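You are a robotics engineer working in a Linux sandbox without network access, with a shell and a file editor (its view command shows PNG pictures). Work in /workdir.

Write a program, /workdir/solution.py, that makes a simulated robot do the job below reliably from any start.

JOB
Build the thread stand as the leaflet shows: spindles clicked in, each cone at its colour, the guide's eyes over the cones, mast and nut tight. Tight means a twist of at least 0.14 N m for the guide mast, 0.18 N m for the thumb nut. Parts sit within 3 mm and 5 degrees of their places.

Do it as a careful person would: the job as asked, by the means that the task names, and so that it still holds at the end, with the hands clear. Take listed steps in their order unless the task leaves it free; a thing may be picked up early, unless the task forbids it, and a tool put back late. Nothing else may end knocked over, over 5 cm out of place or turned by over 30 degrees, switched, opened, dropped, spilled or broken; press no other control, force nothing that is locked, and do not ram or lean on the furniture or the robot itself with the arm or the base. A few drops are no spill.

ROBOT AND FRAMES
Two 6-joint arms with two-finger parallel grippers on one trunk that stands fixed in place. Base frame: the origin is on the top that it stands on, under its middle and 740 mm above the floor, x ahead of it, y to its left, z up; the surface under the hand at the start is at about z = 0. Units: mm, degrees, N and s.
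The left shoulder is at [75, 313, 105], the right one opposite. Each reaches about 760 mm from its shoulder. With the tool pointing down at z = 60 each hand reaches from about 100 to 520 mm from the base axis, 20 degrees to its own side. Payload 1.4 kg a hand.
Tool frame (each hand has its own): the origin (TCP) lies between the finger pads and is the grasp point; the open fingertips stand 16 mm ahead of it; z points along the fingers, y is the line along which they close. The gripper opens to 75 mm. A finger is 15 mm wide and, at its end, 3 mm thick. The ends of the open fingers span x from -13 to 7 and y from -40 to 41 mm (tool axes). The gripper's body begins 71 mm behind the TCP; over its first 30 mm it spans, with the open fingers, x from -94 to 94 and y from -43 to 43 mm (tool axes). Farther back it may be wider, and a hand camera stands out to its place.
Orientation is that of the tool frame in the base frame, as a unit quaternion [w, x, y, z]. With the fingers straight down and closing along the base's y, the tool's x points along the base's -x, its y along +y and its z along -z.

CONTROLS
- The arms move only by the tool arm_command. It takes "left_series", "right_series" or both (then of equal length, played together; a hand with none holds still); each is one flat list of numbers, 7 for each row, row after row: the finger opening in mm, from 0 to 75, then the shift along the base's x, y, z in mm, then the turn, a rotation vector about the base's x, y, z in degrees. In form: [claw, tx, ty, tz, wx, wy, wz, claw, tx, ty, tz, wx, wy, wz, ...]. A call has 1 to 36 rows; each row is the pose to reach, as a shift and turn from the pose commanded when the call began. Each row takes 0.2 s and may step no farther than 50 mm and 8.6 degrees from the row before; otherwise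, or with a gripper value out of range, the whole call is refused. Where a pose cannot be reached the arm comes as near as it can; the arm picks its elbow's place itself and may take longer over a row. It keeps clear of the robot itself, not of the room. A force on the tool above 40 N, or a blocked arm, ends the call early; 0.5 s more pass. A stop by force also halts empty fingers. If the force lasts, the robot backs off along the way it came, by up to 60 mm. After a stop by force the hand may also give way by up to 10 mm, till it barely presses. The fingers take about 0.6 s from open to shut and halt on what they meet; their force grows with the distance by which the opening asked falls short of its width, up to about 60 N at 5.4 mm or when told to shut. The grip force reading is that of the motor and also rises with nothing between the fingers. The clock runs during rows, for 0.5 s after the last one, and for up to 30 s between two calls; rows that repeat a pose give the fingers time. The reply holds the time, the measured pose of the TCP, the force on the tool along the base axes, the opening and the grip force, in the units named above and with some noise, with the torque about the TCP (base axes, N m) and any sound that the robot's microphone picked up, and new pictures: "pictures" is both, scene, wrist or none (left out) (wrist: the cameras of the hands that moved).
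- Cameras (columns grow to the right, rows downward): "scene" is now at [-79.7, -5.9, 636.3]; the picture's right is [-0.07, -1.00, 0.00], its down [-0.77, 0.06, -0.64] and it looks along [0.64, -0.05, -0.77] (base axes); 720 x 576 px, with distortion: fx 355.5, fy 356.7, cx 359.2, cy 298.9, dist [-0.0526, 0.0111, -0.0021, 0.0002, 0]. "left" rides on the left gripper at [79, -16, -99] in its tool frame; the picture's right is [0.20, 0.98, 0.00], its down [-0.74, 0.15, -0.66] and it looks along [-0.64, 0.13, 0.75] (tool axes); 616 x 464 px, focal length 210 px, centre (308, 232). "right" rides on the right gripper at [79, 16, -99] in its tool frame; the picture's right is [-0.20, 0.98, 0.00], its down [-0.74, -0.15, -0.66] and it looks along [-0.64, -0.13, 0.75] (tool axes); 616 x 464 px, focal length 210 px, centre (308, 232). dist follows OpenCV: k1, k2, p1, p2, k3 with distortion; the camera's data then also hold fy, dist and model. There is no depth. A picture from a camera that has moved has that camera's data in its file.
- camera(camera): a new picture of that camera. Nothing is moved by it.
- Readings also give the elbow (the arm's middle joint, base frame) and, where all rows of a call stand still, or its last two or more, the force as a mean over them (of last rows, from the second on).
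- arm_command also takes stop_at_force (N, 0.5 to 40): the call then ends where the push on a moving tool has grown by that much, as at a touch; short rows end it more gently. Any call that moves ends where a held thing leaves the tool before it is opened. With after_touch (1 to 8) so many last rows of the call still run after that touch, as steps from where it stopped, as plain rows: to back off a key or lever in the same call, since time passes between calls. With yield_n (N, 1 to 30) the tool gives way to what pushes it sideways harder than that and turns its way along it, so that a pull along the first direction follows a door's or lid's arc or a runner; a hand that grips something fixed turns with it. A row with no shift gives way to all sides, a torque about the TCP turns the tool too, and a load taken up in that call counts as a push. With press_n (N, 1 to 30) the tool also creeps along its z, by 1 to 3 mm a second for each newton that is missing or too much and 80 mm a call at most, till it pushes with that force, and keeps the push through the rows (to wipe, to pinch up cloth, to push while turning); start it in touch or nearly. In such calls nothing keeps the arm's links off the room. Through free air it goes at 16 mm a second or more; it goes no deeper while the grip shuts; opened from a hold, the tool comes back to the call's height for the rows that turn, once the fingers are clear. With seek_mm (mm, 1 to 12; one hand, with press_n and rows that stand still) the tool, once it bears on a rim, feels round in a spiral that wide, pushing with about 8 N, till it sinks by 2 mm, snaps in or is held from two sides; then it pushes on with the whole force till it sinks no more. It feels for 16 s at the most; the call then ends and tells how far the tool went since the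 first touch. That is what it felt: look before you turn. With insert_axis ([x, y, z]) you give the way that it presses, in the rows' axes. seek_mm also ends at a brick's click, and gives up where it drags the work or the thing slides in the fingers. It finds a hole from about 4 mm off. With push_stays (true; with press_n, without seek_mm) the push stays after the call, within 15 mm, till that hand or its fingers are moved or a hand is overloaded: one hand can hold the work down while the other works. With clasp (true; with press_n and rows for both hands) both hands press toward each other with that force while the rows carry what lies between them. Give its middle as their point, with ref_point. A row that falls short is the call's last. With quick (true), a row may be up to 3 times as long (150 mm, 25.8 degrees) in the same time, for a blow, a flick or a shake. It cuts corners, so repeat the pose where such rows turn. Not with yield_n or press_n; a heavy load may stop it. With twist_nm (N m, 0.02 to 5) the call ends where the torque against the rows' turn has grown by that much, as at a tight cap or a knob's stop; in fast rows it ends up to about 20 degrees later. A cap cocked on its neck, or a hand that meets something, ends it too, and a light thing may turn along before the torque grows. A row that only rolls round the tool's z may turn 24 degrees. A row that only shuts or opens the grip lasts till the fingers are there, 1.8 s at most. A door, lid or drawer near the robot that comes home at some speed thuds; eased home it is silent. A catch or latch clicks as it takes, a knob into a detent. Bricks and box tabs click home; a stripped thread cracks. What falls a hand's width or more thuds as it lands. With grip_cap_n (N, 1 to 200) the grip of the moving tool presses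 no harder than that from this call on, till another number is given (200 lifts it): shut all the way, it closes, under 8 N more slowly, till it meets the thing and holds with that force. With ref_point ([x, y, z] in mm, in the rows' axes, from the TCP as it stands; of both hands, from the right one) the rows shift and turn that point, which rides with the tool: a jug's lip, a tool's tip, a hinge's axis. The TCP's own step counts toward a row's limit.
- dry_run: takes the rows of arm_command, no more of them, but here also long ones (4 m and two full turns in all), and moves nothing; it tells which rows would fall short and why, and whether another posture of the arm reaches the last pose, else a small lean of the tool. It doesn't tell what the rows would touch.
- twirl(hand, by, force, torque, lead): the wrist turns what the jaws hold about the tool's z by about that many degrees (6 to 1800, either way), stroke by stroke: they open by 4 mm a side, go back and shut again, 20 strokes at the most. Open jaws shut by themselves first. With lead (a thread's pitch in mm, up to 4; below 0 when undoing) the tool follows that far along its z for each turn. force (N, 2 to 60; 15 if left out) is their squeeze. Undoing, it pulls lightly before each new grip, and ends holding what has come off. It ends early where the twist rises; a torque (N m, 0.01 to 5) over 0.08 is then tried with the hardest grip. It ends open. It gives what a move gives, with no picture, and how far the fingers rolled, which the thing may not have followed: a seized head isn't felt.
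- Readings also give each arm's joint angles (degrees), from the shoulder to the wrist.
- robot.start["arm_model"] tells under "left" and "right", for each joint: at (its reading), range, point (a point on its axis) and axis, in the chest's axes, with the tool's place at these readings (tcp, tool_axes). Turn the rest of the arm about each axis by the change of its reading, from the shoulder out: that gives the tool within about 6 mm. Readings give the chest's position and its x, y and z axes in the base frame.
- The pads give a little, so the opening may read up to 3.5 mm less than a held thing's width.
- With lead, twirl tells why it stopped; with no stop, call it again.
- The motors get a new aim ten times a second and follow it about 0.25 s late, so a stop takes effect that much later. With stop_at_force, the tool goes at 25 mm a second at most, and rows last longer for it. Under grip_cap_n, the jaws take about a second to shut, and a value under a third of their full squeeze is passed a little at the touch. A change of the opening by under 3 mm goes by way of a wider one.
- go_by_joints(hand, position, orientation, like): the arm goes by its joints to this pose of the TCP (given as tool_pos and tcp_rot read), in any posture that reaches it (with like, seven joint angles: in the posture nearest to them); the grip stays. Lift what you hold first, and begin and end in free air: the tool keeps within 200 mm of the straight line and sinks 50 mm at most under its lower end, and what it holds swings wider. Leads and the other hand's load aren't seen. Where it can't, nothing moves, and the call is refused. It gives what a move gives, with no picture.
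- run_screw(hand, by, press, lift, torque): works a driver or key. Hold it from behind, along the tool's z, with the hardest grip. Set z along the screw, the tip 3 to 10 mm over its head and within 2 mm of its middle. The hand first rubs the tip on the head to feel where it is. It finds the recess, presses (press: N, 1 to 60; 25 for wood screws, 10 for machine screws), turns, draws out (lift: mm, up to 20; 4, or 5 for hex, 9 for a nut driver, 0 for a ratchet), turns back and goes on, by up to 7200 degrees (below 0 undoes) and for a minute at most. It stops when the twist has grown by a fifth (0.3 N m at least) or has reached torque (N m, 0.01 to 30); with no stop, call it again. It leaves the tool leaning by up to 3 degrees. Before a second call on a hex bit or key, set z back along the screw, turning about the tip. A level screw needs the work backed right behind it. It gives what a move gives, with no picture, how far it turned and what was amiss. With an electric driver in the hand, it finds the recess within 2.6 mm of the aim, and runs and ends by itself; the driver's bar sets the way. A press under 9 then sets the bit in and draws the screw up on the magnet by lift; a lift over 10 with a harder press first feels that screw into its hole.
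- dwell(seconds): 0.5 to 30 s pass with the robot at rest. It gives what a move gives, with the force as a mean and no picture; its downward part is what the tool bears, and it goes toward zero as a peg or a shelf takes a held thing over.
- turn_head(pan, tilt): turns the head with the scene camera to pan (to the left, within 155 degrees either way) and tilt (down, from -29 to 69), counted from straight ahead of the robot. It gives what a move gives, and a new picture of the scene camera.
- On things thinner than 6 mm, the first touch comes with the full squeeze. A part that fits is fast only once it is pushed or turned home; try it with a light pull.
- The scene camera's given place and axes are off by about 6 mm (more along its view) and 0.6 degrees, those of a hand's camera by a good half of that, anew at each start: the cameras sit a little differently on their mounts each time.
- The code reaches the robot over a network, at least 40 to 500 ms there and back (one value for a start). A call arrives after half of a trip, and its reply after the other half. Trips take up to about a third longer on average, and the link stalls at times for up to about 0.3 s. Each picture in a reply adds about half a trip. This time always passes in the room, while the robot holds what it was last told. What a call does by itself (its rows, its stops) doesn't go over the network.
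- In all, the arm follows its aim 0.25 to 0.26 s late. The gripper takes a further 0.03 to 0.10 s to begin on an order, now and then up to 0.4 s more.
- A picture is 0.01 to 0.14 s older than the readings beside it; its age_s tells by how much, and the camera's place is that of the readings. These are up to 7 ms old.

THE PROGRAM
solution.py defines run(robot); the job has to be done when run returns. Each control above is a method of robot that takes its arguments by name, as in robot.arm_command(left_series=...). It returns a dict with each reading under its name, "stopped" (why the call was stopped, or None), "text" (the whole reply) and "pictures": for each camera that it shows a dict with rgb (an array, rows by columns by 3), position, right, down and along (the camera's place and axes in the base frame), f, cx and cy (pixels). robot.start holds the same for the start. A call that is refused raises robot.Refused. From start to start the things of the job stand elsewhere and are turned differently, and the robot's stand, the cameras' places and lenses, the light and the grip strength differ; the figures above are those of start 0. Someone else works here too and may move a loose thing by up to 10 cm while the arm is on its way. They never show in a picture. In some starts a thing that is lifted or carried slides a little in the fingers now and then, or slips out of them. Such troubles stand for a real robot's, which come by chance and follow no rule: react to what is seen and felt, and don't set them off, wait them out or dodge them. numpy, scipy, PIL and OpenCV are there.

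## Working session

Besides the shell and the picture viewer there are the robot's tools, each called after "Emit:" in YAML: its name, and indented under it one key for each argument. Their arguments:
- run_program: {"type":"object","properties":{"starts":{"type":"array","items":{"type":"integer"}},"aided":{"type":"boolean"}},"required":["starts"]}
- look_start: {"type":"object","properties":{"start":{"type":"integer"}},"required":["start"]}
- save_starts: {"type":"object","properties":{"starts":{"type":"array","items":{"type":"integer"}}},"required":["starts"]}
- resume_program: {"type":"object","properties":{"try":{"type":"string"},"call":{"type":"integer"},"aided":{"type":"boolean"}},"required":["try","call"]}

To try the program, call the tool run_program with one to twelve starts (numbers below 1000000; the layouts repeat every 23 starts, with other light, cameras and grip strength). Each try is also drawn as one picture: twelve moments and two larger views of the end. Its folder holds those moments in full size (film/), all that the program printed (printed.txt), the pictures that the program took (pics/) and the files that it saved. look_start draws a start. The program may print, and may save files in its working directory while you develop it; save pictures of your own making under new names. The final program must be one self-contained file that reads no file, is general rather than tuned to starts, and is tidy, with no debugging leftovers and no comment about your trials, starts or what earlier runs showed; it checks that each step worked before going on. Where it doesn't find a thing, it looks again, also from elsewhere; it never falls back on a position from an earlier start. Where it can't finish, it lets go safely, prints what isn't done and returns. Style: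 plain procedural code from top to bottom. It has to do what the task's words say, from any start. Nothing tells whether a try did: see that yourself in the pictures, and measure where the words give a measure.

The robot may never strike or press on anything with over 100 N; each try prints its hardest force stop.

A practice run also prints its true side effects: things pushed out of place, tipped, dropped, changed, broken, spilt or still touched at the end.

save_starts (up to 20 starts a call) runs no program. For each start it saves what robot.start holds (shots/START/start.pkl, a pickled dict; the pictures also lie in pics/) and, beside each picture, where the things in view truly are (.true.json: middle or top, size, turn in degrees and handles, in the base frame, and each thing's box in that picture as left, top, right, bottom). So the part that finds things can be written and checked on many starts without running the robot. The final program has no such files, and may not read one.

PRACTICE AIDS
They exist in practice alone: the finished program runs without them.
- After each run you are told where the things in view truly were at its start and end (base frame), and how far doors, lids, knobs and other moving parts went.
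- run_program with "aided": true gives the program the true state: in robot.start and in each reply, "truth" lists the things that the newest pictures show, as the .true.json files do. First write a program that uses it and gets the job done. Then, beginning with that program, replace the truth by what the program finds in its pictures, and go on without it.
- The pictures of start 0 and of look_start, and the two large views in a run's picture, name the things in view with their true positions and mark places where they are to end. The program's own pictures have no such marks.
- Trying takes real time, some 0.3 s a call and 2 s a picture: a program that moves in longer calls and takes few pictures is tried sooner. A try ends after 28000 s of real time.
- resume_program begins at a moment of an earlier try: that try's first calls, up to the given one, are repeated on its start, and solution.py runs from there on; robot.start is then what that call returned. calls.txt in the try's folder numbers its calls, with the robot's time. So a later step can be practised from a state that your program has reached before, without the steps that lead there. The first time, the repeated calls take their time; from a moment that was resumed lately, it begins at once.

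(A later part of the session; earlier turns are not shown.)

```bash
cd /workdir && ls src dev && wc -l src/*.py && cat src/p1*.py src/p2*.py
```

```text
dev:
OUT0.pkl
V0.pkl
an.py
an2.py
base0.py
build.sh
cal0.py
cal1.py
cal2.py
col.py
crop.py
e1.py
e2.py
e3.py
e_dry.py
ed.py
f1.py
f2.py
fg.py
fr.py
head.py
held.py
ins.py
kp.py
lay.pkl
lib.py
ls_pics.py
nu.py
resid.py
resid.sh
resid2.py
rp.py
show.py
smoke.py
sn.py
snap_17_47.pkl
snap_17_48.pkl
snap_17_49.pkl
snap_17_52.pkl
snap_17_54.pkl
snap_17_55.pkl
snap_17_58.pkl
snap_17_59.pkl
snap_17_63.pkl
snap_17_65.pkl
snaps.py
t1.py
t10.py
t11.py
t2.py
t3.py
t4.py
t5.py
t6.py
t7.py
t8.py
t9.py
tm.py
wrap.py
x1.py
x2.py
x3.py

src:
p1_model.py
p2_belief.py
p3_vision.py
p4_search.py
p5_motion.py
p6_looking.py
p7_planning.py
p8_handling.py
p9_job.py
  249 src/p1_model.py
  202 src/p2_belief.py
  388 src/p3_vision.py
  213 src/p4_search.py
  289 src/p5_motion.py
  133 src/p6_looking.py
  167 src/p7_planning.py
  288 src/p8_handling.py
  112 src/p9_job.py
 2041 total
"""Builds the thread stand: mast, spindles, felt pads, adapters, cones, guide and thumb nut.

Every part is a known solid whose outline is fitted in the pictures. One Kalman filter holds the
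places of the parts together with the errors of the arms and cameras, so each look also calibrates.
Lengths are in mm and angles in radians unless a name says otherwise.
"""
import cv2
import numpy as np
from scipy.spatial.transform import Rotation

# ------------------------------------------------------------------ geometry

DEG = np.pi / 180
UP = np.array([0.0, 0.0, 1.0])
norm = np.linalg.norm


def rot_x(angle):
    c, s = np.cos(angle), np.sin(angle)
    return np.array([[1, 0, 0], [0, c, -s], [0, s, c]])


def rot_y(angle):
    c, s = np.cos(angle), np.sin(angle)
    return np.array([[c, 0, s], [0, 1, 0], [-s, 0, c]])


def rot_z(angle):
    c, s = np.cos(angle), np.sin(angle)
    return np.array([[c, -s, 0], [s, c, 0], [0, 0, 1]])


def turn(vector):
    return cv2.Rodrigues(np.array(vector, float))[0]


def turn_vector(matrix):
    return Rotation.from_matrix(matrix).as_rotvec()


def chain(outer, inner):
    """A pose is (position, rotation matrix); this puts inner into the frame that holds outer."""
    return outer[0] + outer[1] @ inner[0], outer[1] @ inner[1]


def invert(pose):
    return -pose[0] @ pose[1], pose[1].T


def raised(pose, height):
    return pose[0] + height * UP, pose[1]


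def wrap(angle, period=2 * np.pi):
    return (angle + period / 2) % period - period / 2


def heading(matrix):
    return np.arctan2(matrix[1, 0], matrix[0, 0])


def lean(pose):
    return np.arccos(np.clip(pose[1][2, 2], -1, 1))


def ramp(value, low, high):
    return np.clip((value - low) / (high - low), 0, 1)


# ------------------------------------------------------------------ the arms

SIDE = {"left": 1.0, "right": -1.0}
OTHER = {"left": "right", "right": "left"}
SHOULDER = {hand: np.array([60.0, 300 * side, 105.0]) for hand, side in SIDE.items()}
UPPER_ARM = np.array([0.0, 0.0, 264.0])
FOREARM = np.array([-60.0, 0.0, 245.0])
WRIST = np.array([0.0, 0.0, 74.0])
TOOL = np.array([43.9, 0.0, 166.3])
JOINT_LOW = np.array([-145, -85, 26, -88, -88, -118]) * DEG
JOINT_HIGH = np.array([145, 115, 172, 88, 88, 118]) * DEG
CAMERA_AXES = Rotation.from_matrix([[0.2030, -0.7386, -0.6428], [0.9792, 0.1531, 0.1333],
                                    [0.0, -0.6565, 0.7543]]).as_matrix()
MOUNT = {hand: (np.array([78.5, -16.1 * side, -99.5]),
                np.diag([1, side, 1]) @ CAMERA_AXES @ np.diag([side, 1, 1])) for hand, side in SIDE.items()}


def links(hand, joints):
    """The poses of upper arm, forearm, wrist and tool."""
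    swing = rot_z(joints[0])
    upper = SHOULDER[hand] + 20 * swing[:, 0], swing @ rot_y(joints[1])
    fore = chain(upper, (UPPER_ARM, rot_y(joints[2])))
    wrist = chain(fore, (FOREARM, rot_y(joints[3])))
    palm = chain(wrist, (WRIST, rot_x(joints[4]) @ rot_z(joints[5])))
    return upper, fore, wrist, (palm[0] + palm[1] @ TOOL, palm[1])


def forward(hand, joints):
    return links(hand, joints)[3]


def inverse(hand, pose):
    """The joint angles for a tool pose; beyond the reach they lie outside the joints' ranges."""
    palm = pose[0] - pose[1] @ TOOL - SHOULDER[hand]
    swing = np.arctan2(palm[1], palm[0])
    axes = rot_z(-swing) @ pose[1]
    pitch = np.arctan2(axes[0, 2], axes[2, 2]) % (2 * np.pi)
    out = np.hypot(palm[0], palm[1]) - 20 - WRIST[2] * np.sin(pitch)
    high = palm[2] - WRIST[2] * np.cos(pitch)
    first, second = UPPER_ARM[2], np.hypot(FOREARM[0], FOREARM[2])
    bend = np.arccos(min(max((out ** 2 + high ** 2 - first ** 2 - second ** 2) / (2 * first * second), -1), 1))
    shoulder = np.arctan2(out, high) - np.arctan2(second * np.sin(bend), first + second * np.cos(bend))
    elbow = bend + np.arctan2(-FOREARM[0], FOREARM[2])
    return np.array([swing, shoulder, elbow, pitch - shoulder - elbow,
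                     -np.arcsin(min(max(axes[1, 2], -1), 1)), np.arctan2(axes[1, 0], axes[1, 1])])


def joint_margin(joints):
    return min((joints - JOINT_LOW).min(), (JOINT_HIGH - joints).min())


def weight_torques(joints):
    """Roughly what the arm's own weight puts on each joint, in N m."""
    pitch = joints[1] + joints[2] + joints[3]
    wrist = 1.9 * np.sin(pitch)
    elbow = wrist + 5.2 * np.sin(joints[1] + joints[2] - 14 * DEG)
    aside = np.sin(joints[4]) * np.cos(pitch)
    return np.array([0, elbow + 8.4 * np.sin(joints[1]), elbow, wrist, 0.2 * aside + 0.2 * np.tanh(4 * aside), 0])


def balls_along(start, end, radius, spacing):
    count = int(norm(np.subtract(end, start)) / spacing) + 2
    return np.c_[np.linspace(start, end, count), np.full(count, radius)]


FINGER_BALLS = np.vstack([balls_along((back + r, r, z), (6.5 - r, r, z), r, 1.5 * r) for z, back, r in (
    (14, -5, 2), (10, -9, 2.2), (5, -14, 2.8), (-1, -20, 3.5), (-9, -28, 5), (-19, -40, 7), (-32, -60, 9),
    (-52, -95, 13))] + [balls_along((-84, 29, -60), (-22, 29, -60), 12, 16)])
BODY_BALLS = np.vstack([balls_along((x, -38, -80), (x, 38, -80), 11, 13) for x in (-10, -28, -46, -65, -84)]
                       + [balls_along((x, -30, -65), (x, 30, -65), 8, 12) for x in (-20, -42, -64, -86)]
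                       + [balls_along((-48, 0, -105), (-44, 0, -170), 36, 25),
                          balls_along((-15, -4, -116), (75, -15, -108), 5, 9), [[85, -17, -106, 17]]])


def hand_balls(hand, gap):
    """Balls (x, y, z, radius) in the tool's frame: those of the gripper's body and camera, and those of its fingers."""
    finger = FINGER_BALLS + [0, gap / 2, 0, 0]
    return BODY_BALLS * [1, SIDE[hand], 1, 1], np.vstack([finger, finger * [1, -1, 1, 1]])


def placed(pose, balls):
    return np.c_[balls[:, :3] @ pose[1].T + pose[0], balls[:, 3]]


LINK_BALLS = (np.vstack([balls_along((0, 0, 30), (0, 0, 200), 38, 35), [[0, 0, 225, 50], [0, 0, 264, 52]]]),
              np.vstack([balls_along((-60, 0, 40), FOREARM, 38, 35), [[-25, 0, 20, 48]]]),
              np.array([[0, 0, 0, 45], [0, 0, 45, 40], [-62, 0, 74, 42], [-50, 0, 35, 35]], float))


# ------------------------------------------------------------------ the parts

COLOURS = ("red", "blue", "green", "yellow")
CORNERS = np.array([[1, 1, 0], [1, -1, 0], [-1, -1, 0], [-1, 1, 0]], float)
PLATE_TOP = 17.0
PLATE_HALF = 104.8
HOLES = 56.0 * CORNERS
DOTS = 89.3 * CORNERS
RACK_TOP = 20.0
RACK_HALF = np.array([88.0, 22.0, RACK_TOP / 2])
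RACK_HOLES = {f"spindle {k}": np.array([44.0 * k - 66, 0, 0]) for k in range(4)}
PIN = 11.0
PART_KINDS = {**{colour: colour for colour in COLOURS}, "guide": "guide",
              **{f"{kind} {k}": kind for kind in ("pad", "adapter") for k in range(4)},
              "nut": "nut", "mast": "mast", "rack": "rack", **{name: "spindle" for name in RACK_HOLES}}


def solid(colour, profile, rounding=0.0, creases=(), at=(0, 0, 0), axes=np.eye(3)):
    """A turned body. Its profile of (radius, height) runs out along the bottom, up, and in along the top.

    A body without a colour takes up room, but is not looked for in the pictures.
    """
    return dict(colour=colour, profile=np.array(profile, float), rounding=rounding, creases=creases,
                pose=(np.array(at, float), axes))


def drum(radius, bottom, top):
    return [(0, bottom), (radius, bottom), (radius, top), (0, top)]


def washer(inner, outer, top):
    return [(inner, 0), (outer, 0), (outer, top), (inner, top), (inner, 0)]


def cone_shape(colour):
    return [solid("grey", [(0, 0), (27.6, 0), (27.2, 8), (0, 8)], 0.8),
            solid(colour, [(0, 8), (27.2, 8), (20.4, 95), (0, 95)], 1),
            solid("grey", [(0, 95), (13, 95), (11.9, 105), (8.85, 105), (8.85, 95)], 0.6, creases=(3,))]


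SHAPES = {
    "plate": [solid(None, drum(4, 0, 13))] + [solid(None, drum(11, -PLATE_TOP, -2), at=at) for at in [*HOLES, *DOTS]],
    "rack": [solid(None, drum(18, -RACK_TOP, -2), at=at) for at in RACK_HOLES.values()],
    "mast": [solid("steel", [(0, 0), (17, 0), (10, 14), (7, 14), (7, 145), (14, 145), (14, 165), (2.5, 165),
                             (2.5, 191), (0, 191)], 0.8)],
    "spindle": [solid("steel", [(0, 0), (3, 0), (4.8, 2.5), (4.8, PIN), (6, PIN), (6, 103.5), (4, 106), (0, 106)], 0.5)],
    "pad": [solid("dark", washer(6.3, 28, 10), 0.8, creases=(3,))],
    "adapter": [solid("dark", [(6.3, 0), (17.4, 0), (17.4, 8.5), (12.9, 34), (6.3, 34), (6.3, 0)], 1, creases=(4,))],
    "guide": [solid("dark", washer(3.1, 15.8, 16), 0.8, creases=(3,))]
             + [solid("light", washer(3.1, 7.9, 4), 1, at=at) for at in HOLES]
             + [solid(None, drum(2, 15, 70), at=2 * UP, axes=rot_z(angle * DEG) @ rot_y(90 * DEG))
                for angle in (45, 135, 225, 315)],
    "nut": [solid("brass", [(0, 0), (8.8, 0), (8.8, 12), (15.1, 12), (15.1, 24), (0, 24)], 1.7)],
    **{colour: cone_shape(colour) for colour in COLOURS},
}
RESTING_LEANS_DEG = {"rack": [0], "mast": [0, 91], "spindle": [90], "pad": [0], "adapter": [0, 99, 180], "guide": [0, 180],
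                     "nut": [0, 62, 90, 180], **{colour: [0, 94.5] for colour in COLOURS}}


def frusta_of(shape):
    """Rows of (foot x y z, axis x y z, length, foot radius, top radius) that fill a shape."""
    rows = []
    for body in shape:
        place, axes = body["pose"]
        for (r0, z0), (r1, z1) in zip(body["profile"], body["profile"][1:]):
            if z1 > z0:
                rows.append([*(place + z0 * axes[:, 2]), *axes[:, 2], z1 - z0, r0, r1])
    return np.array(rows)


FRUSTA = {kind: frusta_of(shape) for kind, shape in SHAPES.items()}
MIDDLE = {kind: (rows[:, 2] + rows[:, 5] * rows[:, 6]).max() / 2 * UP for kind, rows in FRUSTA.items()}


def frusta_at(kind, pose):
    rows = FRUSTA[kind]
    return np.c_[rows[:, :3] @ pose[1].T + pose[0], rows[:, 3:6] @ pose[1].T, rows[:, 6:]]


def middle_of(kind, pose):
    return pose[0] + pose[1] @ MIDDLE[kind]


def standing_on(kind, spot, axes):
    """The pose of a part so turned that has its middle over a spot and its lowest point at the spot's height."""
    rows = frusta_at(kind, (np.zeros(3), axes))
    slant = norm(rows[:, 3:5], axis=1)
    lowest = (rows[:, 2] + np.minimum(-rows[:, 7] * slant, rows[:, 5] * rows[:, 6] - rows[:, 8] * slant)).min()
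    return spot - np.r_[(axes @ MIDDLE[kind])[:2], lowest], axes


# ------------------------------------------------------------------ what is believed

BELIEF = {"mean": np.zeros(0), "cov": np.zeros((0, 0)), "slots": {}}
PARTS = {}
LOST = {}
ARMS = {}
ARM_SPREAD = np.r_[np.array([1.0, 1.2, 1.5, 2.5, 3.0, 2.0]) * DEG,        # zero error of each joint
                   np.array([0, 0.04, 0.04, 0.20, 0.6, 0]) * DEG,         # its give for each N m
                   np.array([0.06, 0.03, 0.02, 0.04, 0.06, 0.06]) * DEG,  # its play
                   2, 2, 6, np.full(3, 0.35 * DEG),                       # the camera's seat
                   3, 3, 3, np.array([1.2, 1.2, 0.1]) * DEG]              # the arm's footing
ARM_MEAN = np.r_[np.zeros(6), np.array([0, 0.06, 0.02, 0.35, 1.2, 0]) * DEG,
                 np.array([-0.13, -0.04, 0, -0.03, -0.06, -0.09]) * DEG, np.zeros(12)]
POSTURE_SPREAD = np.array([0.08, 0.1, 0.1, 0.2, 0.2, 0.15]) * DEG


def believe(name, spread, mean=0.0):
    """Starts the unknowns of this name afresh, independent of all others."""
    if name not in BELIEF["slots"]:
        BELIEF["slots"][name] = len(BELIEF["mean"]) + np.arange(len(spread))
        BELIEF["mean"] = np.pad(BELIEF["mean"], (0, len(spread)))
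        BELIEF["cov"] = np.pad(BELIEF["cov"], (0, len(spread)))
    slot = BELIEF["slots"][name]
    BELIEF["mean"][slot] = mean
    BELIEF["cov"][slot] = BELIEF["cov"][:, slot] = 0
    BELIEF["cov"][slot, slot] = np.square(spread)


def doubt(name, modes, keep=1.0):
    """Widens the belief in some unknowns; each column of modes is one way in which they may have changed."""
    slot = BELIEF["slots"][name]
    BELIEF["mean"][slot] *= keep
    BELIEF["cov"][slot] *= keep
    BELIEF["cov"][:, slot] *= keep
    BELIEF["cov"][np.ix_(slot, slot)] += modes @ modes.T


def value(name):
    return BELIEF["mean"][BELIEF["slots"][name]]


def pose_spread(sideways, height, tilt_deg, yaw_deg):
    return np.array([sideways, sideways, height, tilt_deg * DEG, tilt_deg * DEG, yaw_deg * DEG])


def about(pivot, spread):
    """The modes of a pose that may shift, and turn about a pivot that is given from its origin."""
    modes = np.eye(6)
    modes[:3, 3:] = np.cross(pivot, np.eye(3)).T
    return modes * spread


def start_belief():
    BELIEF.update(mean=np.zeros(0), cov=np.zeros((0, 0)), slots={})
    PARTS.clear()
    LOST.clear()
    believe("scene", np.r_[3.5, 3.5, 9, np.full(3, 0.45 * DEG)])
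    for hand in SIDE:
        believe(hand, ARM_SPREAD, ARM_MEAN)
        believe(hand + " posture", POSTURE_SPREAD)
        ARMS[hand] = dict(joints=None, slack=np.zeros(6), gap=75.0)


def note_joints(hand, joints):
    """Takes in a new reading: the play shifts sides, and what held for the last posture fades."""
    arm = ARMS[hand]
    if arm["joints"] is not None:
        change = joints - arm["joints"]
        arm["slack"] = np.clip(arm["slack"] + change / (0.2 * DEG), -1, 1)
        keep = np.exp(-norm(change) / (40 * DEG) - 0.05 * min(norm(change) / DEG, 1))
        doubt(hand + " posture", np.diag(POSTURE_SPREAD) * np.sqrt(1 - keep ** 2), keep)
    arm["joints"] = joints


def note_reply(reply):
    for hand, side in SIDE.items():
        if hand + "_tool_pos" in reply:
            read = np.delete(reply[hand + "_joint angles"], 2) - [0, 0, 0, 0, 90, 0]
            by_joints = forward(hand, read * [-side, 1, 1, 1, -side, -side] * DEG)[1]
            axes = Rotation.from_quat(np.roll(reply[hand + "_tcp_rot"], -1)).as_matrix()
            axes = turn(0.3 * turn_vector(by_joints @ axes.T)) @ axes
            note_joints(hand, inverse(hand, (np.array(reply[hand + "_tool_pos"], float), axes)))
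            ARMS[hand].update(gap=reply[hand + "_finger_gap"], force=np.array(reply[hand + "_wrist_force"]),
                              torque=np.array(reply[hand + "_wrist_torque"]))


def joint_error(hand, joints):
    """How far the links truly stand from what the motors read."""
    errors = value(hand)
    return (errors[:6] + errors[6:12] * weight_torques(joints) + errors[12:18] * ARMS[hand]["slack"]
            + value(hand + " posture"))


def footing(hand):
    error = value(hand)[24:]
    axes = turn(error[3:])
    return SHOULDER[hand] + error[:3] - axes @ SHOULDER[hand], axes


def pose_at(hand, joints):
    """Where the tool truly is when the motors read these angles."""
    return chain(footing(hand), forward(hand, joints + joint_error(hand, joints)))


def joints_for(hand, pose):
    """What the motors read when the tool truly is at this pose."""
    joints = inverse(hand, chain(invert(footing(hand)), pose))
    return joints - joint_error(hand, joints - joint_error(hand, joints))


def tool_pose(hand):
    return pose_at(hand, ARMS[hand]["joints"])


def arm_balls(hand, joints, gap):
    """Balls that fill the upper arm, forearm, wrist, gripper and fingers: five arrays in the base frame."""
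    foot = footing(hand)
    poses = [chain(foot, pose) for pose in links(hand, joints + joint_error(hand, joints))]
    return [placed(pose, balls) for pose, balls in zip(poses + poses[3:], LINK_BALLS + hand_balls(hand, gap))]


def camera_seat(hand):
    error = value(hand)[18:24]
    return chain(MOUNT[hand], (error[:3], turn(error[3:])))


def camera_pose(view):
    name = view["camera"]
    if name == "scene":
        return chain(view["given"], (value(name)[:3], turn(value(name)[3:])))
    return chain(pose_at(name, view["joints"]), camera_seat(name))


def set_part(name, kind, pose, spread, holder=None, pivot=0.0):
    """Puts a part at a pose in the base frame, or in the frame of the hand, plate or rack that holds it."""
    PARTS.setdefault(name, {}).update(kind=kind, pose=pose, holder=holder, misses=0, unsure=False)
    believe(name, np.zeros(6))
    doubt(name, about(pose[1] @ (pivot * UP), spread))


def forget(name):
    """The part is no longer where it was; only that place is kept, to search around it."""
    LOST[name] = middle_of(PARTS[name]["kind"], part_pose(name)) * [1, 1, 0]
    del PARTS[name]


def racked():
    """The spindles that have not left the rack."""
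    return [name for name in RACK_HOLES if (PARTS[name]["holder"] == "rack" if name in PARTS else name not in LOST)]


def own_pose(name):
    (place, axes), error = PARTS[name]["pose"], value(name)
    return place + error[:3], turn(error[3:]) @ axes


def frame_of(holder):
    if holder is None:
        return np.zeros(3), np.eye(3)
    return tool_pose(holder) if holder in SIDE else part_pose(holder)


def part_pose(name):
    return chain(frame_of(PARTS[name]["holder"]), own_pose(name))


def sensitivity(pose_of, names):
    """How a pose (shift, turn) depends on the unknowns of these parts, arms and cameras."""
    base = pose_of()
    rows = np.zeros((6, len(BELIEF["mean"])))
    names = [name for name in names if name]
    for name in set(names + [hand + " posture" for hand in names if hand in SIDE]):
        for index in BELIEF["slots"][name]:
            BELIEF["mean"][index] += 1e-4
            place, axes = pose_of()
            BELIEF["mean"][index] -= 1e-4
            change = axes @ base[1].T
            rows[:, index] = np.r_[place - base[0], change[2, 1], change[0, 2], change[1, 0]] / 1e-4
    return rows


def hand_over(name, holder):
    """From now on the part rides with this hand or the plate or, with None, stays where it is."""
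    def pose_of():
        return chain(invert(frame_of(holder)), part_pose(name))
    slot = BELIEF["slots"][name]
    mapping = np.eye(len(BELIEF["mean"]))
    mapping[slot] = sensitivity(pose_of, [name, holder, PARTS[name]["holder"]])
    PARTS[name].update(pose=pose_of(), holder=holder)
    BELIEF["mean"][slot] = 0
    BELIEF["cov"] = mapping @ BELIEF["cov"] @ mapping.T


def fuse(rows, information, pull):
    """The Kalman step for a measurement of rows @ unknowns, given in information form."""
    cross = BELIEF["cov"] @ rows.T
    gain = cross @ np.linalg.inv(np.eye(len(rows)) + information @ rows @ cross)
    BELIEF["mean"] += gain @ pull
    cov = BELIEF["cov"] - gain @ information @ cross.T
    BELIEF["cov"] = (cov + cov.T) / 2
```

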